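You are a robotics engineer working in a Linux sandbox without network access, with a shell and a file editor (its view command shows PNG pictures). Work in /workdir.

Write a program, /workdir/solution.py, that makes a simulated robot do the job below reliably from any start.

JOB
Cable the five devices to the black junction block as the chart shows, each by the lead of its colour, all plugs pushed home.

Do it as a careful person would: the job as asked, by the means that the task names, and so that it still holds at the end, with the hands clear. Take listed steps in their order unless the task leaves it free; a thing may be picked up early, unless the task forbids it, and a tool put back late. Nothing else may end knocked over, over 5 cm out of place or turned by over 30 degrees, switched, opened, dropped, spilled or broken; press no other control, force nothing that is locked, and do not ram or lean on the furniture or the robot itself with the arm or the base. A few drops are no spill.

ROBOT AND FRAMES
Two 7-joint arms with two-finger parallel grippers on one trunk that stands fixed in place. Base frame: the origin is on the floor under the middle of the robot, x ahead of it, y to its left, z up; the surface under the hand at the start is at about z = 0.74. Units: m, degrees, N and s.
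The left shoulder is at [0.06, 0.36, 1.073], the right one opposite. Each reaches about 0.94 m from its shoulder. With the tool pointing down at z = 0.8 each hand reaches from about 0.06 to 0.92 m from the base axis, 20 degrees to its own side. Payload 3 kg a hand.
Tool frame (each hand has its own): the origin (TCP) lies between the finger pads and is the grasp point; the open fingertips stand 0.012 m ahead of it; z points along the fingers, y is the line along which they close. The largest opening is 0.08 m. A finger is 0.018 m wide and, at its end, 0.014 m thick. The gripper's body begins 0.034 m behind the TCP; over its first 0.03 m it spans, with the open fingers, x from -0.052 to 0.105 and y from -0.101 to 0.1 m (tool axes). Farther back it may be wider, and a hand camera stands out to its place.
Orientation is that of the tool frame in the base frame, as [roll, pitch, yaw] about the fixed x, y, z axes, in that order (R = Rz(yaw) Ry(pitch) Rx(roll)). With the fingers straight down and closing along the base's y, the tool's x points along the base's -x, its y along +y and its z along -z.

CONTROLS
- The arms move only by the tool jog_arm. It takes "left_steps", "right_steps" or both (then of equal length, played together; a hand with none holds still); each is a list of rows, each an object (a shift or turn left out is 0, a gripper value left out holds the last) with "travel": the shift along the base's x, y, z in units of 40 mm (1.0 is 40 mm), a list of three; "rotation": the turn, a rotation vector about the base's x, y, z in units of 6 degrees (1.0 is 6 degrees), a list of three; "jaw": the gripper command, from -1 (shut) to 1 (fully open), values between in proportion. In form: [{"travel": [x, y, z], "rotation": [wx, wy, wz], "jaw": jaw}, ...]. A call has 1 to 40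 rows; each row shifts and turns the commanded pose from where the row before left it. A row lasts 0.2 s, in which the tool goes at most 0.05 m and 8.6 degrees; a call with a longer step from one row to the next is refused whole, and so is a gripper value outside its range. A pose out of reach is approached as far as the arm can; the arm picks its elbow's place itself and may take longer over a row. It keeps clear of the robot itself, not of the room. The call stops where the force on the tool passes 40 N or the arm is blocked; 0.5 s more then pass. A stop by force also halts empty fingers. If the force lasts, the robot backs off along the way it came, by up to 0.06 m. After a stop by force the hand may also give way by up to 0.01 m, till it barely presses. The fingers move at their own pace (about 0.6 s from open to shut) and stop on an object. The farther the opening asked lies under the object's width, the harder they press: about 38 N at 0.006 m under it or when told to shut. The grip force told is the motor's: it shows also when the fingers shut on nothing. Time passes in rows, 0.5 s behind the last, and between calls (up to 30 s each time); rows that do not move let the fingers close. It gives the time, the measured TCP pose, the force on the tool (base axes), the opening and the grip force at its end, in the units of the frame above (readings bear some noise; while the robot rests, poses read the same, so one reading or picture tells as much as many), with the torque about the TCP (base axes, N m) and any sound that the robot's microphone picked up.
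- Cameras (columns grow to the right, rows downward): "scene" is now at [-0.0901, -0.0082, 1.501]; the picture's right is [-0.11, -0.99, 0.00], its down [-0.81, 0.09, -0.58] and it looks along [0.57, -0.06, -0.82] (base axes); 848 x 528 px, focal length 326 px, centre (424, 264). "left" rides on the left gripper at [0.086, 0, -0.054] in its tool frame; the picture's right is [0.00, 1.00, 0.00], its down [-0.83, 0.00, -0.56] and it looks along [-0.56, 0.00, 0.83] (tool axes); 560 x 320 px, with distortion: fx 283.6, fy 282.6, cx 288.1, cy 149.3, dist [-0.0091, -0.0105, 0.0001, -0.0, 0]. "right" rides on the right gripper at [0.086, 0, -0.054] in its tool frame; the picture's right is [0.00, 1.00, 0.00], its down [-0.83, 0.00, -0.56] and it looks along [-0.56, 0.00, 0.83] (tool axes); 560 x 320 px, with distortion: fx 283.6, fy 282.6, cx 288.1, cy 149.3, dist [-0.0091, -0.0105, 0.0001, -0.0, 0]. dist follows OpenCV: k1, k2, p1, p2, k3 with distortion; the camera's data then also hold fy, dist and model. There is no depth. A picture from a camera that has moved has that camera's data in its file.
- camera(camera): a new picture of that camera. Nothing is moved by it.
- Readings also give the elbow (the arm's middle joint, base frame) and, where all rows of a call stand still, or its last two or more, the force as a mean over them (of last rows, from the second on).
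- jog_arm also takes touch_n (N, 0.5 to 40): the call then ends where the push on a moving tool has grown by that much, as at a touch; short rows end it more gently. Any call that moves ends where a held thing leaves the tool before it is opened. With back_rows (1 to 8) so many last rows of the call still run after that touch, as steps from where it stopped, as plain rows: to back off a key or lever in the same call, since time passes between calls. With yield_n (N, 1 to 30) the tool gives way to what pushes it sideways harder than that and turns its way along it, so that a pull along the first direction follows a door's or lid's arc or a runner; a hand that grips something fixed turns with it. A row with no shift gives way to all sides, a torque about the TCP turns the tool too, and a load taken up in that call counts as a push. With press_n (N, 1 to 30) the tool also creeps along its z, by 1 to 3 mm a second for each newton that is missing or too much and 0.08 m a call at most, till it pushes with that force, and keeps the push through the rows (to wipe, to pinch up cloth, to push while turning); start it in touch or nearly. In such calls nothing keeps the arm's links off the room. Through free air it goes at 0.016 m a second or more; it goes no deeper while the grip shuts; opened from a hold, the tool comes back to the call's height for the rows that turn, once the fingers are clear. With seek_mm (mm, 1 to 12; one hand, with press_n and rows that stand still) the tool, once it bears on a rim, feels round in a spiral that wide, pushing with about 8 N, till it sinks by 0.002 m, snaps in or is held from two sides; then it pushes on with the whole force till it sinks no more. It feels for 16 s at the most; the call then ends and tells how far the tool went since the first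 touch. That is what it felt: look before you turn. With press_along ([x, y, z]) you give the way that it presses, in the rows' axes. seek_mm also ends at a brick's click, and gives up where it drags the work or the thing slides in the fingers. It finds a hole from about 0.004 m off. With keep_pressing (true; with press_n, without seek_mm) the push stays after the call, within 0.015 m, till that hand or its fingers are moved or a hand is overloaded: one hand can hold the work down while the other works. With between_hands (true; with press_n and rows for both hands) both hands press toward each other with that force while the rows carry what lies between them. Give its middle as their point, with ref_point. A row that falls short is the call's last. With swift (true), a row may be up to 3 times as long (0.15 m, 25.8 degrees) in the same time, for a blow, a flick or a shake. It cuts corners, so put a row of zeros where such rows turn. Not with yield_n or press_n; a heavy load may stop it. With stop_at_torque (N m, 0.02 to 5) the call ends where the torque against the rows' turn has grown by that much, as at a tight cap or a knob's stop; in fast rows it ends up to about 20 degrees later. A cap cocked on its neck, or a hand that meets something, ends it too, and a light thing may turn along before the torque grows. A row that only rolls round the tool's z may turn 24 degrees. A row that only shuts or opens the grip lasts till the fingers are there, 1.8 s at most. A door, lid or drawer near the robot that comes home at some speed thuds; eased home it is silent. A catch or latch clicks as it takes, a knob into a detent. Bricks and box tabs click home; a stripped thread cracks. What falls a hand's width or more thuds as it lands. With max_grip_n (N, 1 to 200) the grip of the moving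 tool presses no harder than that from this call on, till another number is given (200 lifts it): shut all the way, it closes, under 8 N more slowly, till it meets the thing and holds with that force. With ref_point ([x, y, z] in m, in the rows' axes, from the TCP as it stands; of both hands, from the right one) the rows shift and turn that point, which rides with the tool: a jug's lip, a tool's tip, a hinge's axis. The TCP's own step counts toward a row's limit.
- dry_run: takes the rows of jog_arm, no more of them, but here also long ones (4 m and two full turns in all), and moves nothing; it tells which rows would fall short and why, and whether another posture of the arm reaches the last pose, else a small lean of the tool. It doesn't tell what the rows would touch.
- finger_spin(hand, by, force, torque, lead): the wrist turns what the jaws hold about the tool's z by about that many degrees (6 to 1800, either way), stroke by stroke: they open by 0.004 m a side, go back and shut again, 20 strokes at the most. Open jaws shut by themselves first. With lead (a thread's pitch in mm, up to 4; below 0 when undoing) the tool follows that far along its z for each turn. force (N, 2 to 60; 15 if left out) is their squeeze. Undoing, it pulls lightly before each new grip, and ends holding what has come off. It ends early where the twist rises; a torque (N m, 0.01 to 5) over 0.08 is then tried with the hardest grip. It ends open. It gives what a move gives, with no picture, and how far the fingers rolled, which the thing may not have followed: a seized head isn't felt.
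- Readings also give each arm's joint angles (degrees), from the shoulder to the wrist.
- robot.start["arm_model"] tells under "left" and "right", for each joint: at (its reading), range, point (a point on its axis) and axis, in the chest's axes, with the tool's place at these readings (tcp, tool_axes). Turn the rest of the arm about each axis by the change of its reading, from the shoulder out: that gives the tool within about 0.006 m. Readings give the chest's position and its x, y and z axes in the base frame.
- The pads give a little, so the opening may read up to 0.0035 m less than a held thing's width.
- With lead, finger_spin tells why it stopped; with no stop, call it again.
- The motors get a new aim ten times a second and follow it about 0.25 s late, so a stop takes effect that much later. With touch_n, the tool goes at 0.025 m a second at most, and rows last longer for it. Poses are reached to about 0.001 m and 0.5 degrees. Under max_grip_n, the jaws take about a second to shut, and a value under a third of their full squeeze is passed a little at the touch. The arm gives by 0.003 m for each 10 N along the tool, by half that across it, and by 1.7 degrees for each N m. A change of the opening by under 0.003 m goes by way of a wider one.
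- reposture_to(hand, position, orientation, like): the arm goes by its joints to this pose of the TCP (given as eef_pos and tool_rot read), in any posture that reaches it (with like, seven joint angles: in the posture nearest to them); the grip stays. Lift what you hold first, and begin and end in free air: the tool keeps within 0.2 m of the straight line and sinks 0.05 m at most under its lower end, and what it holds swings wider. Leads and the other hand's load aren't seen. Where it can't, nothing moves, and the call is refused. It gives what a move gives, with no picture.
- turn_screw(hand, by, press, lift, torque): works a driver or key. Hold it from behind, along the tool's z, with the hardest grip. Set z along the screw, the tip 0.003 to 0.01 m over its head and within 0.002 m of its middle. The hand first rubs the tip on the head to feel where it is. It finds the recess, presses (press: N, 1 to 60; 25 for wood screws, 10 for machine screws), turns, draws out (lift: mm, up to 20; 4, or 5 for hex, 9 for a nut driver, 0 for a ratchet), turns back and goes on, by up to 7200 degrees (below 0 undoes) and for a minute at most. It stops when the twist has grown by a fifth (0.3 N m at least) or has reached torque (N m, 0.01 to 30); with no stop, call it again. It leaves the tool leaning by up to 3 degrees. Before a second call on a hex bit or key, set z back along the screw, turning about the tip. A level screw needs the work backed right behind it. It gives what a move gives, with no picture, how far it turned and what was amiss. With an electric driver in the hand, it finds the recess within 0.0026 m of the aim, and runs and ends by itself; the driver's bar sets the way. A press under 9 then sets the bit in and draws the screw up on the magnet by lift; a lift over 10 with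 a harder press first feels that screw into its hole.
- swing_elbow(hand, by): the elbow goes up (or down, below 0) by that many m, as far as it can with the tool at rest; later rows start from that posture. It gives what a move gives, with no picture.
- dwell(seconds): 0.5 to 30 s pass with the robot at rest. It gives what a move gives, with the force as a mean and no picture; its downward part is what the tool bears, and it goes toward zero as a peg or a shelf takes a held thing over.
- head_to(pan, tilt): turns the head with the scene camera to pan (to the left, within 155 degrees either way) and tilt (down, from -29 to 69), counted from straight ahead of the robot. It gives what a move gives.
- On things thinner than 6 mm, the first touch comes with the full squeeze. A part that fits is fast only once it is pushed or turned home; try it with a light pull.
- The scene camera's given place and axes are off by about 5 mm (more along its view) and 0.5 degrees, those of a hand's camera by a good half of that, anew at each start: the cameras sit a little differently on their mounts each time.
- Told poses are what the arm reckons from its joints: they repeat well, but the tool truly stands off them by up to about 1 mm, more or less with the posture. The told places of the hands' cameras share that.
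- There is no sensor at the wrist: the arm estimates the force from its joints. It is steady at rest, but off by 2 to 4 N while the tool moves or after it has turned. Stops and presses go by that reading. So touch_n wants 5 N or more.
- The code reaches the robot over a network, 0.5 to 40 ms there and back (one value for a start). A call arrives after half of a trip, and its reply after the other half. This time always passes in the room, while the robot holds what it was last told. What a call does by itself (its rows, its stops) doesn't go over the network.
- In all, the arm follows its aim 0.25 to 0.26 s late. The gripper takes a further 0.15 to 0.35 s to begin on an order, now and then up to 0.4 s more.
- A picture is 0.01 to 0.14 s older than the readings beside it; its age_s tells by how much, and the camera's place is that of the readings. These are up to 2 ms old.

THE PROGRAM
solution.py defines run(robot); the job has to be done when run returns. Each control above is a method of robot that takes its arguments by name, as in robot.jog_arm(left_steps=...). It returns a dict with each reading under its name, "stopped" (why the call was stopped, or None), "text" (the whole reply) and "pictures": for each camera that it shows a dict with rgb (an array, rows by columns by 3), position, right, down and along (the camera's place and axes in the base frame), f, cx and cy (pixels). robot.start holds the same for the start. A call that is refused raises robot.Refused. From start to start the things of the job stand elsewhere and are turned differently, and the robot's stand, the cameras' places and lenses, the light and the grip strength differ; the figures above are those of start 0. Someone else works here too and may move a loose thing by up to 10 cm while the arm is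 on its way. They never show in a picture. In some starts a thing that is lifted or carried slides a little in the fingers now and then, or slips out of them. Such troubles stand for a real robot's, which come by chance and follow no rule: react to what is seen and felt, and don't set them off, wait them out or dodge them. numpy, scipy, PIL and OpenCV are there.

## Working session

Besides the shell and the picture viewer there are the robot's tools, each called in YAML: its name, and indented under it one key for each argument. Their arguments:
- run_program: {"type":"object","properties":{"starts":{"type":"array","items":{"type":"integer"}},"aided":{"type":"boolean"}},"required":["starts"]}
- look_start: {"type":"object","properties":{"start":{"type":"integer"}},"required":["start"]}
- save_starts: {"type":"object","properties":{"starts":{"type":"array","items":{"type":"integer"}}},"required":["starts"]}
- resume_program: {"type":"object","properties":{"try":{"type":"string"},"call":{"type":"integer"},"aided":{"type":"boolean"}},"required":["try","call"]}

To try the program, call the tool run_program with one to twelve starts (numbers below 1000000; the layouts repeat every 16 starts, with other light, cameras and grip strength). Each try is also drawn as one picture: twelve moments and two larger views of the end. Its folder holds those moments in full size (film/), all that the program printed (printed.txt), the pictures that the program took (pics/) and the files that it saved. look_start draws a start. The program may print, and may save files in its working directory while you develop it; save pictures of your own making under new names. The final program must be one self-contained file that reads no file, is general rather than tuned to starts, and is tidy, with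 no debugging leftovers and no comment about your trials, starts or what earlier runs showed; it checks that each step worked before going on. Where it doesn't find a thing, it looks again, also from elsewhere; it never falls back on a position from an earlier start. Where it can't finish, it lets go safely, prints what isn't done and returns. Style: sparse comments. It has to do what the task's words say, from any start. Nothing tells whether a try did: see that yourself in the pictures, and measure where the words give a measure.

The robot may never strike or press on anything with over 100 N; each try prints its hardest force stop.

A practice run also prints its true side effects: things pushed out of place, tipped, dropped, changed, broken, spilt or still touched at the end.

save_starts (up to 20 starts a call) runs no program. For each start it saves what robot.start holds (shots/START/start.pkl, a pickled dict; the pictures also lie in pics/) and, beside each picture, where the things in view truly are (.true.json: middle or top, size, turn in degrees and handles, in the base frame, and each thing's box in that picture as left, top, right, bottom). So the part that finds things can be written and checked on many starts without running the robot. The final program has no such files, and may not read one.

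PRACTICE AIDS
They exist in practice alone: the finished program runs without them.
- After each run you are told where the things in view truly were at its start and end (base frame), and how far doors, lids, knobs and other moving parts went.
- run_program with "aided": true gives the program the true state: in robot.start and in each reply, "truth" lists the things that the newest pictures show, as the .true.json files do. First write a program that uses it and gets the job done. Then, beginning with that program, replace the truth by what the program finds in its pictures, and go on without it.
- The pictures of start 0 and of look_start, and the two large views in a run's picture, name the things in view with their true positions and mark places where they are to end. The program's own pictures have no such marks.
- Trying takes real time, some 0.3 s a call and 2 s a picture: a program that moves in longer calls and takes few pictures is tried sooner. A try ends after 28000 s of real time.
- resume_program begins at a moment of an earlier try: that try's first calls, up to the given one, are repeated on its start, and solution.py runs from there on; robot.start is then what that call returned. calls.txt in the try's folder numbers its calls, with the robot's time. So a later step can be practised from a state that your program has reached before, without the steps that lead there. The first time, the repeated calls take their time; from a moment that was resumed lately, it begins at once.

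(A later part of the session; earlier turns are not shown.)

View /workdir/runs/070_start122/film.png

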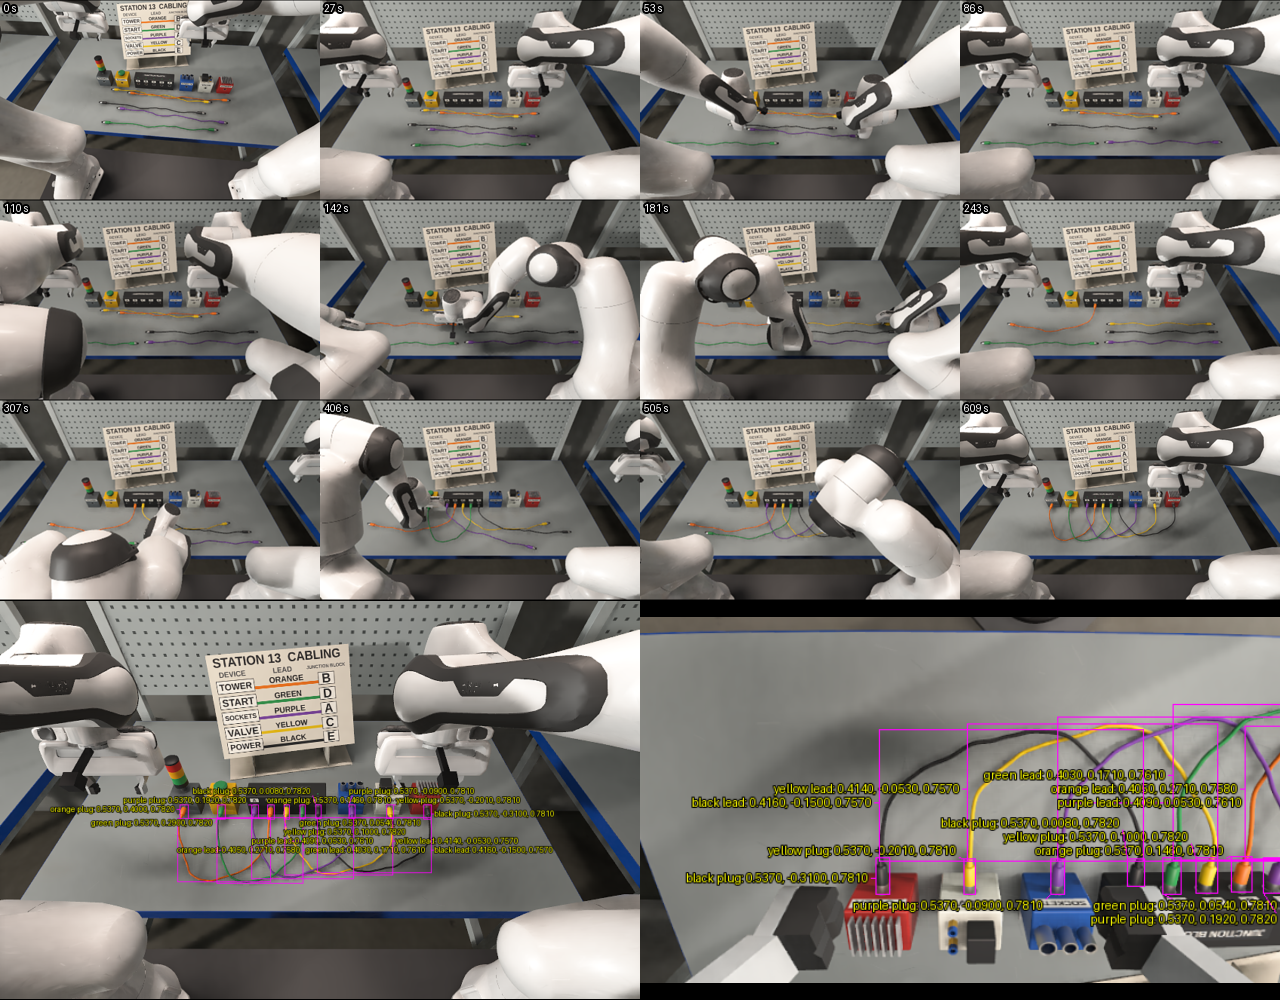

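```bash
cd /workdir && sed -n 1,480p solution.py
```

```text
import collections
import itertools

import cv2
import numpy as np
from scipy import ndimage, optimize, sparse
from scipy.sparse import csgraph
from scipy.spatial.transform import Rotation

TABLE = 0.74
UP = np.array([0.0, 0.0, 1.0])
HANDS = ("left", "right")
SIDE = {"left": 1, "right": -1}


def unit(v):
    return np.asarray(v, float) / np.linalg.norm(v)


def heading(yaw):
    return np.array([np.cos(np.radians(yaw)), np.sin(np.radians(yaw)), 0.0])


def yaw_of(v):
    return float(np.degrees(np.arctan2(v[1], v[0])))


def wrap(angle):
    return (angle + 180.0) % 360.0 - 180.0


def tool_rot(yaw, lean):
    """Fingers down and leaning toward `yaw`, with the camera behind them."""
    return Rotation.from_euler("ZY", [yaw, -lean], degrees=True).as_matrix() @ np.diag([-1.0, 1.0, -1.0])


class View:
    """A picture with its camera."""

    def __init__(self, pic):
        self.rgb = np.ascontiguousarray(pic["rgb"])
        self.pos = np.array(pic["position"], float)
        self.axes = np.array([pic["right"], pic["down"], pic["along"]], float)
        self.focal = np.array([pic["f"], pic.get("fy", pic["f"])], float)
        self.centre = np.array([pic["cx"], pic["cy"]], float)
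        self.k = np.array(pic.get("dist", [0.0, 0.0]), float)[:2]
        self.hidden = np.zeros(self.rgb.shape[:2], np.uint8)

    def stretch(self, xy):
        r2 = np.minimum((xy ** 2).sum(-1, keepdims=True), 2.5)
        return 1 + self.k[0] * r2 + self.k[1] * r2 ** 2

    def project(self, points):
        c = (np.asarray(points) - self.pos) @ self.axes.T
        xy = c[..., :2] / np.maximum(c[..., 2:], 1e-4)
        return xy * self.stretch(xy) * self.focal + self.centre

    def ray(self, uv):
        seen = xy = (np.asarray(uv, float) - self.centre) / self.focal
        for _ in range(4):
            xy = seen / self.stretch(xy)
        return unit(np.append(xy, 1.0) @ self.axes)

    def sample(self, points):
        """Colours at a grid of points, and which of them the picture shows."""
        uv = self.project(points).astype(np.float32)
        rgb = cv2.remap(self.rgb, uv, None, cv2.INTER_LINEAR, borderMode=cv2.BORDER_REPLICATE)
        hidden = cv2.remap(self.hidden, uv, None, cv2.INTER_NEAREST, borderValue=1)
        return rgb.astype(np.float32), hidden == 0


def grid(origin, down, right, rows, cols):
    """Points of a plane: origin + rows[i] * down + cols[j] * right."""
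    return origin + np.asarray(rows)[:, None, None] * down + np.asarray(cols)[None, :, None] * right


def disc(size):
    return cv2.getStructuringElement(cv2.MORPH_ELLIPSE, (size, size))


def box_mean(image, r0, r1, c0, c1):
    """At each pixel, the mean over rows r0..r1 and columns c0..c1 counted from it."""
    mean = cv2.blur(image, (c1 - c0 + 1, r1 - r0 + 1), borderType=cv2.BORDER_REPLICATE)
    return ndimage.shift(mean, (-((r0 + r1 + 1) // 2), -((c0 + c1 + 1) // 2)), order=0, mode="nearest")


def find_bars(rgb):
    """The chart's five lines, as a mapping from (along a line, line number) to pixels."""
    paper = cv2.blur(cv2.morphologyEx(rgb, cv2.MORPH_CLOSE, np.ones((13, 13))), (7, 7))
    ink = 1 - (rgb / (paper + 1.0)).min(2)
    strokes = cv2.morphologyEx((ink > 0.42).astype(np.uint8), cv2.MORPH_OPEN, np.ones((1, 9)))
    count, labels, stats, _ = cv2.connectedComponentsWithStats(strokes)
    bars = []
    for i in np.flatnonzero(stats[1:, cv2.CC_STAT_WIDTH] > 45) + 1:
        y, x = np.nonzero(labels == i)
        line = np.polyfit(x, y, 1)
        if np.std(y - np.polyval(line, x)) < 2.6 and len(x) > 2.2 * np.ptp(x):
            bars.append([(end, np.polyval(line, end)) for end in (x.min(), x.max())])
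    bars.sort(key=lambda bar: bar[0][1] + bar[1][1])
    ladder = np.array([(end, k) for k in range(5) for end in (0, 1)], float)
    best, mapping = 3.0, None
    for five in itertools.combinations(bars[:16], 5):
        ends = np.reshape(five, (10, 2))
        length = np.linalg.norm(ends[1] - ends[0])
        if np.ptp(ends[::2, 0]) < 0.5 * length and 0.6 < np.linalg.norm(ends[8] - ends[0]) / length < 1.4:
            fit = cv2.findHomography(ladder, ends)[0]
            miss = np.abs(cv2.perspectiveTransform(ladder[None], fit)[0] - ends).mean() if fit is not None else np.inf
            if miss < best:
                best, mapping = miss, fit
    return mapping


def writing(label):
    """A label's letters, cut out and freed of shadows."""
    flat = label / cv2.morphologyEx(label, cv2.MORPH_CLOSE, np.ones((9, 9)))
    stats = cv2.connectedComponentsWithStats((flat < 0.65).astype(np.uint8))[2][1:]
    letters = stats[(stats[:, 3] > 9) & (stats[:, 3] < 25) & (stats[:, 2] > 5)]
    if not len(letters):
        return flat
    top, bottom = int(np.median(letters[:, 1])), int(np.median(letters[:, 1] + letters[:, 3]))
    return flat[top:bottom, letters[:, 0].min():(letters[:, 0] + letters[:, 2]).max()]


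def likeness(word, field):
    scores = [0.0]
    for height, stretch in itertools.product(range(12, 25), (0.88, 0.92, 0.96, 1.0, 1.04)):
        sized = cv2.resize(word, (int(stretch * height * word.shape[1] / word.shape[0]), height), interpolation=cv2.INTER_AREA)
        sized = cv2.GaussianBlur(np.pad(sized, 2, constant_values=1), (0, 0), 1.2)
        if sized.shape[1] <= field.shape[1]:
            scores.append(cv2.matchTemplate(field, sized, cv2.TM_CCOEFF_NORMED).max())
    return max(scores)


def read_chart(rgb, sockets):
    """For each colour the two sockets that the chart joins with it, or None if it isn't legible."""
    mapping = find_bars(rgb)
    if mapping is None:
        return None

    def field(k, start, end, half):
        spots = grid(np.zeros(2), np.array([0, 1]), np.array([1, 0]), k + np.arange(-half, half, 0.025), np.arange(start, end, 0.0058))
        uv = cv2.perspectiveTransform(spots, mapping).astype(np.float32)
        return cv2.remap(rgb, uv, None, cv2.INTER_CUBIC).astype(np.float32)

    def assign(scores, least):
        picks = optimize.linear_sum_assignment(scores, maximize=True)
        return picks[1] if len(picks[1]) == 5 and np.min(np.array(scores)[picks]) > least else None

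    tones = [np.median(field(k, 0.1, 0.9, 0.04), (0, 1)) / np.percentile(field(k, 0.1, 0.9, 0.5), 75, (0, 1)) for k in range(5)]
    shares = colour_shares(1.5 * np.array([tones]))
    colours = assign([[shares[name][0, k] for name in COLOURS] for k in range(5)], 0.25)
    ends = []
    for on_block, start, end in ((False, -0.64, 0.03), (True, 0.98, 1.32)):
        some = [s for s in sockets if s.on_block == on_block]
        fields = [field(k - 0.18, start, end, 0.45).mean(2) for k in range(5)]
        picks = assign([[likeness(writing(s.label), f) for s in some] for f in fields], 0.7)
        if picks is None or colours is None:
            return None
        ends.append([some[i] for i in picks])
    return {COLOURS[c]: pair for c, *pair in zip(colours, *ends)}


PAD_OUTLINE = np.array([(396, 296), (512, 296), (590, 440), (578, 440), (518, 546), (428, 542), (406, 480), (416, 458),
                        (388, 434), (380, 380), (384, 344), (402, 336)]) / 1000
FINGER_OUTLINE = np.array([(355, 275), (585, 275), (690, 410), (1150, 700), (355, 700)]) / 1000
PAD_DEPTH = 0.083


def mount_error(views):
    """Where a hand's camera truly sits (in its own axes), from where it sees the open fingers' pads."""
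    px, corner = 0.002, np.array([0.24, 0.16])
    shape = np.zeros((260, 240), np.uint8)
    cv2.fillPoly(shape, [np.round((PAD_OUTLINE - corner) / px).astype(np.int32)], 1)
    edges = lambda image: cv2.GaussianBlur(image, (0, 0), 1.5) - cv2.GaussianBlur(image, (0, 0), 4)
    outline = -edges(shape.astype(np.float32))[55:-55, 55:-55]
    seen = []
    for side in (1, -1):
        planes = [grid(v.pos + v.axes[2], v.axes[1], side * v.axes[0], corner[1] + px * np.arange(260), corner[0] + px * np.arange(240))
                  for v in views]
        light = np.mean([np.log(v.sample(plane)[0].mean(2) + 15) for v, plane in zip(views, planes)], 0)
        match = cv2.matchTemplate(edges(light), outline, cv2.TM_CCORR)
        seen.append((np.array(np.unravel_index(match.argmax(), match.shape))[::-1] - 55) * px)
    middle = np.array([0.51, 0.43])
    wide, down = middle + np.mean(seen, 0)
    depth = PAD_DEPTH * middle[0] / wide
    return np.array([(seen[1][0] - seen[0][0]) / 2 * depth, middle[1] * PAD_DEPTH - down * depth, PAD_DEPTH - depth])


def correct(view, error):
    """Puts a hand's camera at its true place and marks the open fingers as hidden."""
    fingers = [view.pos + PAD_DEPTH * np.insert(FINGER_OUTLINE * [side, 1], 2, 1, 1) @ view.axes for side in (1, -1)]
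    view.pos = view.pos + error @ view.axes
    for finger in fingers:
        cv2.fillPoly(view.hidden, [view.project(finger).astype(np.int32)], 1)
    return view


TINTS = {"orange": (24, 0.76), "yellow": (46, 0.78), "green": (136, 0.56), "purple": (276, 0.5)}
COLOURS = (*TINTS, "black")
RADIUS = 0.0075
BENCH_DEPTH = 0.305
EDGE = 0.25


def colour_shares(relative):
    """How much each pixel, given relative to a neutral ground, is of each lead's colour."""
    hue, saturation, value = cv2.split(cv2.cvtColor(relative.astype(np.float32), cv2.COLOR_RGB2HSV))
    lit = np.clip((value - 0.35) / 0.2, 0, 1)
    off = {name: np.abs(wrap(hue - tint[0])) for name, tint in TINTS.items()}
    nearest = np.minimum(np.min(list(off.values()), 0), 35)
    shares = {name: lit * (off[name] == nearest) * np.clip(2.5 * saturation / tint[1] - 1, 0, 1) for name, tint in TINTS.items()}
    shares["black"] = np.clip((0.85 - value) / 0.3, 0, 1) * (1 - lit * np.clip(saturation / 0.2 - 1, 0, 1))
    return shares


class Plug:
    """A loose plug: the middle of its coloured body, and the way its tip points."""

    def __init__(self, colour, pos, yaw, score=1.0):
        self.colour, self.pos, self.yaw, self.score = colour, pos, yaw, score
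        self.way, self.left = heading(yaw), heading(yaw + 90)


def on_skin(along, across):
    """Points in mm along and across a plug, with how far its skin bulges toward the viewer there."""
    radius = np.select([along < -22, along < -13, along < 24], [2.5, 4.0, 7.5], 4.8)
    return np.column_stack([along, across, np.sqrt(np.maximum(radius ** 2 - across ** 2, 0))]) / 1000


def plug_pattern():
    """Sample points on and around a plug, and their weights on its own colour and on black."""
    along, across = (a.ravel() for a in np.mgrid[-26.25:42:1.5, -11.25:12:1.5])
    wide = np.abs(across)

    def part(start, end, inner, outer):
        inside = (along > start) & (along < end) & (wide >= inner) & (wide < outer)
        return inside / inside.sum()

    own = (part(-13, 13, 0, 7.5) - 0.5 * part(-13, 13, 7.5, 12) - 0.5 * part(13, 22, 0, 4.5)
           + 0.4 * part(-27, -13, 0, 3) - 0.35 * part(-27, -13, 4.5, 9))
    black = 0.6 * part(24, 34, 0, 4.5) - 0.25 * part(26, 34, 6, 10.5) - 0.2 * part(35, 42, 0, 4.5)
    used = (own != 0) | (black != 0)
    return on_skin(along[used], across[used]), own[used] / 2, black[used] / 2


def plug_edges():
    """Pairs of points astride the edges of a black plug: those on the dark side, and those on the light side."""
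    lengthwise = [(a, s * r, 0, s) for s in (1, -1) for r, span in ((7.5, range(-11, 12, 2)), (4.8, (28, 30, 32)), (2.7, (-28, -25))) for a in span]
    crosswise = [(a, c, way, 0) for a, way, span in ((13, 1, range(-5, 6)), (24, -1, range(-3, 4)), (34, 1, (-2, 0, 2)), (-13, -1, (-6, 6)))
                 for c in span]
    edges = np.array(lengthwise + crosswise, float)
    steps = np.pad(edges[:, 2:], ((0, 0), (0, 1))) * 0.0014
    return on_skin(*edges[:, :2].T) - steps, on_skin(*edges[:, :2].T) + steps


class Bench:
    """The bench seen from above in one picture, a pixel to the millimetre."""

    def __init__(self, view, row, depths, sides):
        self.view, self.row = view, row
        self.origin = row.at(depths[0], sides[0], TABLE + RADIUS)
        self.points = grid(self.origin, -row.ahead, row.left, *(np.arange(0, b - a, 0.001) for a, b in (depths, sides)))
        self.rgb, seen = view.sample(self.points)
        depth = row.depth(self.points)
        self.seen = seen & (depth > 0.003) & (depth < BENCH_DEPTH)
        usual = np.median(self.rgb[self.seen], 0) if self.seen.any() else np.full(3, 128)
        ground = cv2.medianBlur(np.where(self.seen[..., None], self.rgb, usual).astype(np.uint8), 51)
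        self.shares = {name: (share * self.seen).astype(np.float32) for name, share in colour_shares(self.rgb / (ground + 1.0)).items()}
        self.light = np.log(self.rgb.mean(2) + 10)

    def pixel(self, points):
        offset = (points - self.origin) * 1000
        return np.stack([offset @ self.row.left, -offset @ self.row.ahead], -1).astype(np.float32)

    def read(self, image, points):
        uv = self.pixel(points)
        return cv2.remap(image, uv.reshape(-1, uv.shape[-2], 2), None, cv2.INTER_LINEAR).reshape(uv.shape[:-1])

    def likeness(self, colour, places, yaws):
        """How much the picture looks like a plug, for each place and heading."""
        sight = unit(places.mean(0) - self.view.pos)
        ways = np.array([heading(yaw) for yaw in yaws])
        across = np.cross(ways, sight) / np.linalg.norm(np.cross(ways, sight), axis=1, keepdims=True)
        frames = np.stack([ways, across, np.cross(ways, across)], 1)
        frames -= frames[..., 2:] * sight / sight[2]
        read = lambda image, shape: self.read(image, places[:, None, None] + shape @ frames)
        shape, own, black = plug_pattern()
        score = read(self.shares[colour], shape) @ own + read(self.shares["black"], shape) @ black
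        if colour != "black":
            return score
        # Its gloss and its shadow blur the black plug's patch, but not its edges.
        dark, light = (read(self.light, side) for side in plug_edges())
        return 0.4 * score + 0.6 * np.clip((light - dark) / EDGE, -1, 1).mean(-1)

    def fit(self, colour, pos):
        yaw = 0.0
        for turns, shifts in ((np.arange(0, 360, 10), np.arange(-10, 11, 2)), (np.arange(-9, 10, 3), np.arange(-3, 4, 1)),
                              (np.arange(-2, 3, 1), np.arange(-1, 1.1, 0.5))):
            places = pos + np.array([(x, y, 0) for x in shifts for y in shifts]) / 1000
            score = self.likeness(colour, places, yaw + turns)
            i, j = np.unravel_index(score.argmax(), score.shape)
            pos, yaw = places[i], yaw + turns[j]
        return Plug(colour, pos, wrap(yaw), score.max())

    def plugs(self):
        found = []
        for colour in COLOURS:
            solid = cv2.filter2D(cv2.morphologyEx(self.shares[colour], cv2.MORPH_CLOSE, disc(5)), -1, disc(13) / disc(13).sum())
            solid = cv2.GaussianBlur(solid, (0, 0), 3)
            peaks = np.argwhere((solid == cv2.dilate(solid, disc(15))) & (solid > 0.5))
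            found += [self.fit(colour, self.points[i, j]) for i, j in sorted(peaks, key=lambda p: -solid[tuple(p)])[:5]]
        return distinct(found)

    def cable(self, colour):
        """Points along a lead's cable, as plugs that point along it."""
        mask = (self.shares[colour] > 0.6).astype(np.uint8)
        thick = cv2.distanceTransform(mask, cv2.DIST_L2, 3)
        down, right = np.gradient(cv2.GaussianBlur(mask.astype(np.float32), (0, 0), 1.5))
        normal = np.arctan2(*(cv2.GaussianBlur(part, (0, 0), 5) for part in (2 * down * right, right ** 2 - down ** 2))) / 2
        kept = []
        for i, j in np.argwhere((thick > 1.5) & (thick < 4.5) & (thick == cv2.dilate(thick, disc(7)))):
            sight = self.points[i, j] - self.view.pos
            pos = self.view.pos + sight * (TABLE + 0.0025 - self.view.pos[2]) / sight[2]
            if all(np.linalg.norm(pos - k.pos) > 0.015 for k in kept):
                kept.append(Plug(colour, pos, wrap(self.row.yaw + np.degrees(normal[i, j]))))
        return kept


class Overview(Bench):
    """Both hands' benches joined at the middle, for following whole leads."""

    def __init__(self, left, right):
        self.row, self.origin = right.row, right.origin
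        start, end = (round(-1000 * self.row.side(bench.origin)) for bench in (left, right))
        join = lambda a, b: np.hstack([b[:, :end], a[:, start:]])
        self.points, self.shares, self.solid = join(left.points, right.points), {}, {}
        for colour in COLOURS:
            self.shares[colour] = join(left.shares[colour], right.shares[colour]) ** (4 if colour == "black" else 1)
            labels = cv2.connectedComponents((self.shares[colour] > 0.6).astype(np.uint8))[1]
            self.solid[colour] = (labels > 0) & (np.bincount(labels.ravel()) > 150)[labels]

    def covers(self, plug, goal):
        """The leads that lie across the cable from this plug to that place, each with its distance from the plug."""
        points, own = self.points.reshape(-1, 3), self.shares[plug.colour].ravel()
        toll = 1 + 10 * (1 - own) + 30 * (1 - np.max(list(self.shares.values()), 0).ravel())
        index = np.arange(len(points)).reshape(self.points.shape[:2])
        a, b = np.append(index[:-1], index[:, :-1]), np.append(index[1:], index[:, 1:])
        first, last = (np.linalg.norm(points - place, axis=1).argmin() for place in (plug.pos, goal))
        onward = csgraph.dijkstra(sparse.csr_matrix((toll[a] + toll[b], (a, b)), (len(points),) * 2), False, last, True)[1]
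        path, found = [first], {}
        while path[-1] != last:
            path.append(onward[path[-1]])
        on_top = lambda i: next((colour for colour in COLOURS if self.solid[colour].flat[i] and own[i] < 0.3), None)
        for upper, stretch in itertools.groupby(path, on_top):
            stretch = list(stretch)
            if upper and len(stretch) > 3:
                found.setdefault(upper, np.linalg.norm(points[stretch[0]] - plug.pos))
        return found

    def room(self, own):
        """How far each place is from all leads but those with these plugs."""
        others = set(COLOURS) - {plug.colour for plug in own}
        taken = np.any([cv2.erode(self.solid[colour].astype(np.uint8), disc(3)) for colour in others], 0)
        for plug in own:
            taken &= np.linalg.norm(self.points - plug.pos - 0.024 * plug.way, axis=2) > 0.016
        return np.minimum(cv2.distanceTransform((~taken).astype(np.uint8), cv2.DIST_L2, 3) / 1000, 0.1)


def distinct(plugs):
    kept = []
    for plug in sorted(plugs, key=lambda p: -p.score):
        if plug.score > 0.45 and all(np.linalg.norm(plug.pos - k.pos) > (0.05 if k.colour == plug.colour else 0.012) for k in kept):
            kept.append(plug)
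    return kept


PITCH = 0.046


class Row:
    """The upright plane of the devices' faces; `ahead` points into it."""

    def __init__(self, centre, yaw):
        self.centre = np.array([centre[0], centre[1], 0.0])
        self.yaw = yaw
        self.ahead, self.left = heading(yaw), heading(yaw + 90)

    def at(self, depth, side, z):
        return self.centre - depth * self.ahead + side * self.left + z * UP

    def depth(self, points):
        return (self.centre - points) @ self.ahead

    def side(self, points):
        return (points - self.centre) @ self.left


def find_block(view):
    """The row, roughly, from the five white labels of the junction block."""
    best, row = 0.6, None
    rows, cols = np.arange(0.35, 0.9, PITCH / 16), np.arange(-0.5, 0.5, PITCH / 16)
    for yaw in np.arange(-15, 15.1, 1.5):
        points = grid((TABLE + 0.066) * UP, heading(yaw), heading(yaw + 90), rows, cols)
        light = np.log(view.sample(points)[0].mean(2) + 20)
        label, gap = box_mean(light, -2, 2, -3, 3), box_mean(light, -2, 2, -2, 2)
        label = label - np.maximum(np.roll(gap, -8, 1), np.roll(gap, 8, 1))
        five = [np.roll(label, 16 * k, 1) for k in range(-2, 3)]
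        score = np.mean(five, 0) + np.min(five, 0)
        if score.max() > best:
            best, row = score.max(), Row(points[np.unravel_index(score.argmax(), score.shape)], yaw)
    return row


def find_rings(view, row):
    """Points of the row's plane that the picture is round about."""
    px = 0.0005
    points = grid(row.at(0, row.side(view.pos), TABLE), UP, row.left, np.arange(0.008, 0.076, px), np.arange(-0.19, 0.19, px))
    rgb, seen = view.sample(points)
    tone = np.sqrt(rgb)
    radius = np.hypot(*np.mgrid[-24:25, -24:25])
    bands = [np.maximum(1 - np.abs(radius - r) / 2, 0) for r in range(8, 24, 2)]
    whole = sum(bands)
    mean = cv2.filter2D(tone, -1, whole / whole.sum())
    spread = (cv2.filter2D(tone ** 2, -1, whole / whole.sum()) - mean ** 2).sum(2)
    rings = sum(float(band.sum() / whole.sum()) * (cv2.filter2D(tone, -1, band / band.sum()) - mean) ** 2 for band in bands)
    inside = cv2.erode(seen.astype(np.uint8), disc(41), borderValue=0)
    score = rings.sum(2) / (spread + 0.15) * inside
    peaks = np.argwhere((score == cv2.dilate(score, np.ones((61, 61)))) & (score > 0.45))
    return [points[i, j] for i, j in peaks]


def meeting_point(rays):
    across = [np.eye(3) - np.outer(way, way) for _, way in rays]
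    point = np.linalg.solve(sum(across), sum(a @ start for a, (start, _) in zip(across, rays)))
    return point, max(np.linalg.norm(a @ (point - start)) for a, (start, _) in zip(across, rays))


def fit_row(views, row):
    """The row's plane as each hand measures it, from rings that it saw twice."""
    points = {}
    for hand, own in views.items():
        rings = [(view, point) for view in own for point in find_rings(view, row)]
        meetings = [meeting_point([(a.pos, unit(p - a.pos)), (b.pos, unit(q - b.pos))])
                    for (a, p), (b, q) in itertools.combinations(rings, 2) if a is not b and np.linalg.norm(p - q) < 0.03]
        points[hand] = np.array([p for p, miss in meetings if miss < 0.002 and abs(row.depth(p)) < 0.035])
        if len(points[hand]) < 3:
            return None
    pairs = [p - q for p, q in itertools.permutations(np.vstack(list(points.values())), 2) if row.side(p) - row.side(q) > 0.15]
    turned = Row(row.centre, np.median([yaw_of(pair) - 90 for pair in pairs]) if pairs else row.yaw)
    return {hand: Row(turned.at(np.median(turned.depth(own)), 0, 0), turned.yaw) for hand, own in points.items()}


class Socket:
    """A socket, where each hand sees it, and the picture of its label."""

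    def __init__(self, sightings, row):
        slant = lambda view, point: abs(row.side(point) - row.side(view.pos)) + 0.05
        mean = lambda some: np.average([p for _, _, p in some], 0, [slant(v, p) ** -2 for _, v, p in some])
        self.pos = mean(sightings)
        self.place = {hand: mean([s for s in sightings if s[0] == hand] or sightings) for hand in HANDS}
        self.side = row.side(self.pos)
        self.on_block = abs(self.side) < 2.6 * PITCH
        _, view, point = min(sightings, key=lambda s: slant(*s[1:]))
        half = 0.0105 if self.on_block else 0.0325
        patch = grid(point + 0.0245 * UP, -UP, -row.left, np.linspace(-0.0075, 0.0075, 31), np.arange(-half, half, 0.0005))
        self.label = view.sample(patch)[0].mean(2)
        self.face = grid(point, UP, row.left, *[np.arange(-0.011, 0.011, 0.0005)] * 2)
        self.empty, self.seen_from = view.sample(self.face)[0].mean(2), view.pos
        self.colour = None
        self.home = self.doubtful = False

    def looks_empty(self, views):
        view = min(views, key=lambda v: np.linalg.norm(v.pos - self.seen_from))
        now = view.sample(self.face)[0].mean(2)
        return cv2.matchTemplate(now, self.empty[3:-3, 3:-3], cv2.TM_CCOEFF_NORMED).max() > 0.85


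def find_sockets(views, rows):
    sightings = [(hand, view, point) for hand, own in views.items() for view in own for point in find_rings(view, rows[hand])]
    height = np.median([point[2] for _, _, point in sightings])
```

```bash
cd /workdir && sed -n 480,900p solution.py
```

```text
    height = np.median([point[2] for _, _, point in sightings])
    row = rows["left"]
    sightings = sorted((s for s in sightings if abs(s[2][2] - height) < 0.004), key=lambda s: -row.side(s[2]))
    groups = []
    for sighting in sightings:
        if not groups or np.linalg.norm(groups[-1][-1][2] - sighting[2]) > 0.012:
            groups.append([])
        groups[-1].append(sighting)
    return [Socket(group, row) for group in groups]


TIP = 0.034
NOSE_IN = 0.0115


def hand_shape(opening):
    """Points on the fingers, and on the rest of the hand, in the tool's frame."""
    fingers = [(x, side * (opening / 2 + y), z) for x in (-0.009, 0.009) for side in (1, -1)
               for y, z in ((0, 0.012), (0.014, 0.012), (0, -0.01), (0.016, -0.01), (0.012, -0.022), (0.028, -0.022))]
    body = [(x, y, z) for x in (-0.022, 0.0, 0.028) for y in np.arange(-0.1, 0.101, 0.01) for z in (-0.034, -0.1)]
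    boxes = [(x, y, z) for x, z in ((-0.052, -0.046), (-0.052, -0.085), (0.06, -0.04), (0.094, -0.048)) for y in (-0.018, 0, 0.018)]
    return np.array(fingers), np.array(body + boxes)


def collides(pos, rot, opening, row, sockets):
    fingers, rest = (pos + part @ rot.T for part in hand_shape(opening))
    points = np.vstack([fingers, rest])
    depth, side, height = row.depth(points), row.side(points), points[:, 2] - TABLE
    sides = [s.side for s in sockets]
    along_row = (side < max(sides) + 0.05) & (side > min(sides) - 0.05)
    hit = along_row & (((depth < 0.002) & (height < 0.083)) | ((depth < -0.0095) & (height < 0.225)))
    for socket in sockets:
        if socket.home:
            hit |= (np.abs(side - socket.side) < 0.01) & (height < np.interp(depth, (0.04, 0.05, 0.08, 0.081), (0.051, 0.046, 0.04, -1)))
    return bool(hit.any() or rest[:, 2].min() < TABLE + 0.016)


class Grasp:
    """A way to take a lead. With a final one its plug can be pushed in; the other kinds only serve to move it."""

    WIDTHS = {"final": (0.0122, 0.0156), "side": (0.011, 0.018), "ends": (0.024, 0.05), "corners": (0.024, 0.058), "cable": (0.0015, 0.008)}

    def __init__(self, kind, pos, yaw, lean, opening, cost):
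        self.kind, self.pos, self.yaw, self.lean, self.opening, self.cost = kind, pos, wrap(yaw), lean, opening, cost
        self.rot = tool_rot(yaw, lean)
        self.final, self.pinch = kind == "final", kind in ("ends", "corners")
        self.width = None

    def pose(self, above=0.0):
        return self.pos + above * UP, self.rot

    def holds(self, width):
        return self.WIDTHS[self.kind][0] < width < self.WIDTHS[self.kind][1]


def tip_drop(lean):
    """How far the fingers' lowest corner lies under the TCP."""
    return 0.012 * np.cos(np.radians(lean)) + 0.009 * np.sin(np.radians(abs(lean)))


class Surroundings:
    """How high other leads lie around a plug, in mm."""

    def __init__(self, bench, plug, others):
        self.bench = bench
        offset = bench.points - plug.pos
        along, across = offset @ plug.way, np.abs(offset @ plug.left)
        own = (along > -0.075) & (along < TIP + 0.006) & (across < np.interp(along, (-0.075, -0.022), (0.02, 0.012)))
        tinted = {colour: bench.shares[colour] > 0.5 for colour in TINTS}
        lying = np.any([mask & ~(own & (colour == plug.colour)) for colour, mask in tinted.items()], 0)
        # Dark patches count as the black lead only if they reach beyond the shadows under the others.
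        dark = cv2.morphologyEx((bench.shares["black"] > 0.7).astype(np.uint8), cv2.MORPH_OPEN, disc(3)) > 0
        dark &= ~(own & (((along > 0.02) & (across < 0.008)) | (plug.colour == "black")))
        shaded = own | (cv2.dilate(np.any(list(tinted.values()), 0).astype(np.uint8), disc(11)) > 0)
        count, labels = cv2.connectedComponents(dark.astype(np.uint8))
        lying |= dark & (np.bincount(labels[~shaded & (bench.shares["black"] > 0.9)], minlength=count) > 20)[labels]
        self.height = 5 * cv2.morphologyEx(lying.astype(np.float32), cv2.MORPH_OPEN, np.ones((2, 2)))
        for other in others:
            outline = [other.pos + a * other.way + b * other.left for a, b in
                       ((-0.014, -0.008), (0.025, -0.008), (TIP, -0.005), (TIP, 0.005), (0.025, 0.008), (-0.014, 0.008))]
            cv2.fillPoly(self.height, [bench.pixel(np.array(outline)).astype(np.int32)], 15)

    def amounts(self, centre, yaw, along, across, above=0):
        """Square centimetres covered higher than that, to the left and to the right of a line."""
        strips = [grid(centre, heading(yaw), heading(yaw + turn), np.arange(*along, 0.001), np.arange(*across, 0.001)) for turn in (90, -90)]
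        return np.array([(self.bench.read(self.height, strip) > above + 1).sum() / 100 for strip in strips])


def side_grasps(plug, around):
    """Fingers beside the plug. If they come down askew, the plug turns as they shut."""
    crossed = around.amounts(plug.pos, plug.yaw, (-0.016, 0.026), (0, 0.014)).min() > 0.15
    hemmed_in = around.amounts(plug.pos, plug.yaw, (-0.016, 0.008), (0, 0.014)).sum() > 0.7
    sorts = (("final", 0, 20, (-0.003, -0.007), max(2.0 * crossed, 0.5 * hemmed_in)), ("side", 0, 4, (0, -0.006, 0.007, 0.014), 1.0),
             ("side", 0, 24, (0,), 1.2), ("side", 180, 4, (0, 0.007), 1.3), ("cable", 0, 4, (-0.04, -0.055), 2.6))
    for kind, turn, lean, shifts, base in sorts:
        for shift, skew in itertools.product(shifts, (0, 12, 24) if kind == "final" else (0, 20, 38)):
            yaw = wrap(plug.yaw + turn)
            yaw -= np.clip(yaw, -skew, skew)
            opening = 0.027 + 0.0004 * skew
            centre = plug.pos * [1, 1, 0] + TABLE * UP + shift * plug.way
            under = lambda start, end, above=0: around.amounts(centre, yaw, (-0.012, 0.012), (start, end), above).sum()
            cost = base + skew / 40 + 20 * abs(shift - shifts[0]) + 3 * under(0, opening / 2 + 0.016, 10) + 2 * under(0, 0.006)
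            over_cable = under(0.006, opening / 2 + 0.015) > 0.15
            gap = 0.0048 if over_cable else 0.0012
            yield Grasp(kind, centre + (gap + tip_drop(lean)) * UP, yaw, lean, opening, cost + 0.3 * over_cable + 1.4 * hemmed_in * (kind != "cable"))


def end_grasps(plug, around):
    """Fingertips on the plug's nose and on its back, above the cable: this fits in close to the devices."""
    for turn, skew, (lean, short) in itertools.product((90, -90), (0, 10, 20), ((12, 0), (20, 0), (26, 0.002), (-25, 0))):
        yaw = wrap(plug.yaw + turn)
        yaw -= np.clip(yaw, -skew, skew)
        centre = plug.pos * [1, 1, 0] + TABLE * UP + 0.009 * plug.way
        cost = 1.6 + abs(lean - 10) / 100 + 0.4 * (lean > 20) + skew / 20 + abs(yaw) / 300
        cost += 1.5 * around.amounts(centre, yaw, (-0.01, 0.012), (0.016, 0.048), 10).sum()
        rise = 0.0097 + 0.012 / np.cos(np.radians(lean)) - short * np.tan(np.radians(lean))
        grasp = Grasp("ends", centre - short * heading(yaw) + rise * UP, yaw, lean, 0.066, cost)
        grasp.rot = Rotation.from_rotvec(5 * plug.left, degrees=True).as_matrix() @ grasp.rot
        yield grasp


def corner_grasps(plug, around):
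    """The same with the front corners of the fingertips, which stand on the bench; the one at the nose toes in."""
    for turn, (toe, extra), lean in itertools.product((90, -90), ((14, 0), (7, 0.05), (0, 0.5)), (20, 26)):
        yaw, tilt = plug.yaw + turn, np.radians(lean)
        back = 0.001 + 0.012 * np.sin(tilt) + 0.009 * np.cos(tilt) - 0.0225 * np.sin(np.radians(toe))
        centre = plug.pos * [1, 1, 0] + TABLE * UP + 0.009 * plug.way - back * heading(yaw)
        cost = 1.7 + extra + (lean - 20) / 30 + abs(wrap(yaw)) / 300
        cost += 0.3 * around.amounts(centre, yaw, (-0.006, 0.008), (0.016, 0.048)).sum()
        cost += 1.5 * around.amounts(centre, yaw, (-0.012, 0.014), (0.016, 0.048), 10).sum()
        yield Grasp("corners", centre + (0.0008 + tip_drop(lean)) * UP, yaw + np.sign(turn) * toe, lean, 0.066, cost)


def cable_grasps(spot, around):
    clutter = around.amounts(spot.pos, spot.yaw, (-0.015, 0.015), (0, 0.03)).sum()
    for turn, skew, lean in itertools.product((0, 180), (0, 25, 45), (4, 22, -22)):
        yaw = wrap(spot.yaw + turn)
        yaw -= np.clip(yaw, -skew, skew)
        pos = spot.pos * [1, 1, 0] + (TABLE + 0.0003 + tip_drop(lean)) * UP
        yield Grasp("cable", pos, yaw, lean, 0.024 + 0.0004 * skew, clutter + skew / 50 + abs(lean - 4) / 100 + abs(yaw) / 300)


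class Arms:
    """Moves the hands along paths and keeps the latest readings.

    A path lists poses (position, rotation, and optionally an opening to take on the way) and bare openings.
    """

    def __init__(self, robot):
        self.robot = robot
        self.now = robot.start
        self.aim = {hand: self.pose(hand) for hand in HANDS}
        self.sounds = collections.Counter()

    def call(self, name, **arguments):
        reply = getattr(self.robot, name)(**arguments)
        self.sounds.update(sound for sound in ("snap", "pop") if sound in str(reply.get("heard")))
        return reply

    def pose(self, hand):
        rot = Rotation.from_euler("xyz", self.now[hand + "_tool_rot"], degrees=True)
        return np.array(self.now[hand + "_eef_pos"], float), rot.as_matrix()

    def width(self, hand):
        return self.now[hand + "_width"]

    def joints(self, hand):
        return np.array(self.now[hand + "_joint angles"])

    def calls(self, paths, step):
        """The rows of the paths, in which the hands pass their waypoints together."""
        rows, at = {hand: [] for hand in paths}, dict(self.aim)
        for items in itertools.zip_longest(*paths.values()):
            poses = {hand: item if isinstance(item, tuple) else at[hand][:2] for hand, item in zip(paths, items)}
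            shifts = {hand: pose[0] - at[hand][0] for hand, pose in poses.items()}
            spins = {hand: Rotation.from_matrix(pose[1] @ at[hand][1].T).as_rotvec(degrees=True) for hand, pose in poses.items()}
            n = int(max(max(np.linalg.norm(shifts[hand]) / step, np.linalg.norm(spins[hand]) / (175 * max(step, 0.02))) for hand in paths)) + 1
            for hand, item in zip(paths, items):
                row = {"travel": list(shifts[hand] / n / 0.04), "rotation": list(spins[hand] / n / 6)} if isinstance(item, tuple) else {}
                row.update({"jaw": opening / 0.04 - 1 for opening in ([item] if np.isscalar(item) else poses[hand][2:])})
                rows[hand] += [row] * n
            at.update(poses)
        return [{hand + "_steps": own[first:first + 40] for hand, own in rows.items()} for first in range(0, max(map(len, rows.values())), 40)]

    def note(self, reply, goals=None):
        self.now = reply
        for hand in HANDS:
            pos, rot = self.pose(hand)
            goal = (goals or {}).get(hand, self.aim[hand])
            if reply["stopped"] or not self.is_at(hand, goal):
                self.aim[hand] = pos, rot
            else:
                self.aim[hand] = (pos + goal[0]) / 2, Rotation.from_matrix([rot, goal[1]]).mean().as_matrix()
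        return reply

    def move(self, paths, step=0.048, **options):
        """Plays the paths together. True if every hand has arrived."""
        for steps in self.calls(paths, step):
            reply = self.call("jog_arm", **steps, **options)
            if reply["stopped"]:
                break
        goals = {hand: item for hand, path in paths.items() for item in path if not np.isscalar(item)}
        self.note(reply, goals)
        return not reply["stopped"] and all(self.is_at(hand, goal) for hand, goal in goals.items())

    def can_follow(self, paths):
        try:
            return "fall short" not in self.call("dry_run", **self.calls(paths, 0.5)[0])["text"]
        except self.robot.Refused:
            return False

    def reposture(self, hand, pose, like):
        angles = Rotation.from_matrix(pose[1]).as_euler("xyz", degrees=True)
        try:
            self.note(self.call("reposture_to", hand=hand, position=list(pose[0]), orientation=list(angles), like=list(like)))
        except self.robot.Refused:
            return False
        self.aim[hand] = self.pose(hand)
        return self.is_at(hand, pose)

    def is_at(self, hand, goal, within=0.004):
        pos, rot = self.pose(hand)
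        return np.linalg.norm(pos - goal[0]) < within and Rotation.from_matrix(rot @ goal[1].T).magnitude() < 12 * within

    def look(self, camera):
        return View(self.call("camera", camera=camera)["pictures"][camera])


EASY_JOINTS = (0.0, -20.0, 0.0, 140.0, 0.0, 70.0, 0.0)
OPEN = 0.08
LANE = (0.05, 0.58)
SLIDE, CARRY = 0.03, 0.06


class Pick:
    """A plug to take with one hand: to push it into its socket or, if the grasp doesn't allow that, to lay it on a spot."""

    def __init__(self, hand, plug, socket, grasp, spot=None, lift=0.022):
        self.hand, self.plug, self.socket, self.grasp, self.spot, self.lift = hand, plug, socket, grasp, spot, lift


def from_shoulder(hand, pos):
    return (pos - [0.06, 0.36 * SIDE[hand], 0]) * [1, 1, 0]


def cramped(hand, grasp):
    """Whether the hand would lean inward close to its own shoulder, which winds its wrist up."""
    return SIDE[hand] * grasp.yaw < -45 and np.linalg.norm(from_shoulder(hand, grasp.pos)) < 0.41


def roomy(hand, pos):
    """That place, or the nearest one for which the arm needn't fold up entirely."""
    offset = from_shoulder(hand, pos)
    return pos + max(0.29 - np.linalg.norm(offset), 0) * unit(offset)


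class Job:
    def __init__(self, robot):
        self.arms = Arms(robot)
        self.mount = {hand: np.zeros(3) for hand in HANDS}
        self.row, self.rough_row, self.sockets, self.ends = None, None, [], {}
        self.benches, self.overview, self.loose = {}, None, []
        self.scan_shift = 0.0
        self.setbacks = collections.Counter()

    def look(self, hand):
        return correct(self.arms.look(hand), self.mount[hand])

    def clear(self, pos, rot, opening):
        return not collides(pos, rot, opening, self.row, self.sockets)

    def near_hand(self, pos):
        return "left" if self.row.side(pos) > 0 else "right"

    def mate(self, socket):
        return next(s for s in self.ends[socket.colour] if s is not socket)

    @staticmethod
    def parked(hand):
        return np.array([0.42, 0.6 * SIDE[hand], 1.08]), tool_rot(0, 0), OPEN

    def raised(self, hand, height=0.1):
        pos, rot = self.arms.aim[hand]
        back = np.clip(0.06 - self.row.depth(pos), 0, 0.2 * height)
        return pos + max(TABLE + height - pos[2], 0) * UP - back * self.row.ahead, rot

    def climb(self, hand):
        """Brings a hand above the devices. With its wrist bent back it only gets there if the fingers tip forward."""
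        pos, rot = self.raised(hand, 0.33)
        tip = Rotation.from_euler("y", -40 * (self.arms.joints(hand)[5] < -25), degrees=True).as_matrix()
        self.arms.move({hand: [(pos, tip @ rot)]})

    def withdraw(self, variant=0):
        """Both hands up to where they overlook the bench, in an easy posture."""
        depth, side, z = ((0.19, 0.3, 1.055), (0.16, 0.2, 1.02), (0.21, 0.42, 1.08))[variant % 3]
        poses = {hand: (self.row.at(depth, side * SIDE[hand], z), tool_rot(0, -15), OPEN) for hand in HANDS}
        self.arms.move({hand: [self.raised(hand), poses[hand]] for hand in HANDS})
        for hand in HANDS:
            if not self.arms.is_at(hand, poses[hand], 0.02) or np.abs(self.arms.joints(hand) - EASY_JOINTS).max() > 50:
                if self.arms.pose(hand)[0][2] < 1.0:
                    self.climb(hand)
                self.arms.reposture(hand, poses[hand], EASY_JOINTS)
        if min(map(self.arms.width, HANDS)) < OPEN - 0.003:
            self.arms.move({hand: [OPEN] for hand in HANDS})

    def locate_row(self, scene):
        """The row as the head sees it, with its place corrected from closer by."""
        row = find_block(scene)
        if not row:
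            return None
        self.arms.move(self.alone({"right": [(row.at(0.1, 0, TABLE + 0.16), tool_rot(row.yaw, 13), OPEN)]}))
        near = find_block(self.arms.look("right"))
        return Row(near.centre, row.yaw) if near and np.linalg.norm(near.centre - row.centre) < 0.06 else row

    def scan_row(self):
        views = {hand: [] for hand in HANDS}
        for sides in ((0.32, 0.0), (0.16, -0.16), (0.0, -0.32)):
            self.arms.move({hand: [(self.rough_row.at(0.065, side + self.scan_shift, TABLE + 0.13), tool_rot(self.rough_row.yaw, 13), OPEN)]
                            for hand, side in zip(HANDS, sides)})
            for hand in HANDS:
                views[hand].append(self.arms.look(hand))
        return views

    def measure_sockets(self):
        views = self.scan_row()
        for hand in HANDS:
            self.mount[hand] = mount_error(views[hand] + [View(self.arms.robot.start["pictures"][hand])])
            for view in views[hand]:
                correct(view, self.mount[hand])
        rows = fit_row(views, self.row)
        sockets = find_sockets(views, rows) if rows else []
        if sorted(s.on_block for s in sockets) != [False] * 5 + [True] * 5:
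            return False
        self.row, self.sockets = rows["left"], sockets
        return True

    def learn_chart(self, scene):
        height, width = scene.rgb.shape[:2]
        upper = scene.rgb[:height // 2 + 20, width // 5:-width // 5]
        self.ends = read_chart(cv2.resize(upper, None, fx=1.5, fy=1.5, interpolation=cv2.INTER_CUBIC), self.sockets)
        for hand, depth, side in (("left", 0.13, 0.03), ("right", 0.13, -0.1), ("left", 0.08, 0.15)):
            if not self.ends:
                self.withdraw()
                self.arms.move(self.alone({hand: [(self.row.at(depth, side, 1.17), tool_rot(0, 32))]}))
                self.ends = read_chart(cv2.rotate(self.look(hand).rgb, cv2.ROTATE_180), self.sockets)
        for colour, pair in (self.ends or {}).items():
            for socket in pair:
                socket.colour = colour
        return bool(self.ends)

    def learn_layout(self):
        for pan, tilt, shift in ((0, 48, 0.0), (10, 44, 0.025), (-10, 52, -0.025)):
            self.scan_shift = shift
            self.arms.move(self.alone({}))
            self.arms.note(self.arms.call("head_to", pan=pan, tilt=tilt))
            scene = self.arms.look("scene")
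            self.row = self.rough_row = self.locate_row(scene)
            if self.row:
                if self.measure_sockets() and self.learn_chart(scene):
                    return True
                self.withdraw()
        return False

    def is_loose(self, plug):
        return not any(s.home and s.colour == plug.colour and self.row.depth(plug.pos) < 0.025
                       and abs(self.row.side(plug.pos) - s.side) < 0.04 and abs(plug.way @ self.row.left) < 0.6 for s in self.sockets)

    def survey(self, variant):
        """Finds the loose plugs. Returns the colours of which it sees more than there should be."""
        self.withdraw(variant)
        self.benches = {hand: Bench(self.look(hand), self.row, (0, 0.31), sides) for hand, sides in zip(HANDS, ((-0.09, 0.63), (-0.68, 0.09)))}
        self.overview = Overview(*self.benches.values())
        found = [p for p in distinct([p for bench in self.benches.values() for p in bench.plugs()]) if self.is_loose(p)]
        self.loose, surplus = [], []
        for colour, pair in self.ends.items():
            same = [p for p in found if p.colour == colour and p.score > 0.55]
            wanted = sum(not s.home for s in pair)
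            self.loose += same[:wanted]
            if any(p.score > 0.68 for p in same[wanted:]):
                surplus.append(colour)
        return surplus

    def twin(self, plug):
        return next((p for p in self.loose if p.colour == plug.colour and np.linalg.norm(p.pos - plug.pos) > 0.025), None)

    def socket_for(self, plug):
        free = sorted((s for s in self.ends[plug.colour] if not s.home), key=lambda s: s.side)
        leftward = plug.pos - self.twin(plug).pos if self.twin(plug) else plug.way
        return free[-1] if leftward @ self.row.left > 0 else free[0]

    def bench_of(self, plug):
        return self.benches[self.near_hand(plug.pos)]

    def failures(self, socket):
        return sum(self.setbacks[socket, kind] for kind in Grasp.WIDTHS)

    def unseen(self):
        """The open sockets whose plugs weren't found."""
        return [s for s in self.sockets if not s.home and s not in map(self.socket_for, self.loose)]

    def cable(self, colour):
        return [spot for hand, bench in self.benches.items() for spot in bench.cable(colour)
                if self.near_hand(spot.pos) == hand and self.row.depth(spot.pos) > 0.01]

    def lane(self, own, wish, side, start=None):
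        """The depth near `wish` at which other leads leave a free way out to that side, and a cost if it is tight."""
        depths = np.arange(0.125, 0.261, 0.005)
        ends = self.row.at(depths[:, None], side, TABLE + RADIUS)
        lanes = np.linspace(ends - 0.56 * np.sign(side) * self.row.left if start is None else start, ends, 100, axis=1)
        room = self.overview.read(self.overview.room(own), lanes).min(1)
        off = depths - min(wish, 0.235)
        best = np.argmin(np.maximum(-off, 3 * off) + 4 * np.maximum(0.045 - room, 0) + 10 * np.maximum(0.022 - room, 0))
        return depths[best], 60 * max(0.022 - room[best], 0)

    def lay(self, hand, plug, depth, side, lift):
        """A pick, as yet without a grasp, that lays a plug along the row, pointing to that hand's side."""
        spot = Plug(plug.colour, self.row.at(depth, side, TABLE + RADIUS), self.row.yaw + 90 * SIDE[hand])
        return Pick(hand, plug, self.socket_for(plug), None, spot, lift)

    def pull(self, hand, plug, own, side):
        """A plan to slide a lead along the bench by one plug."""
```

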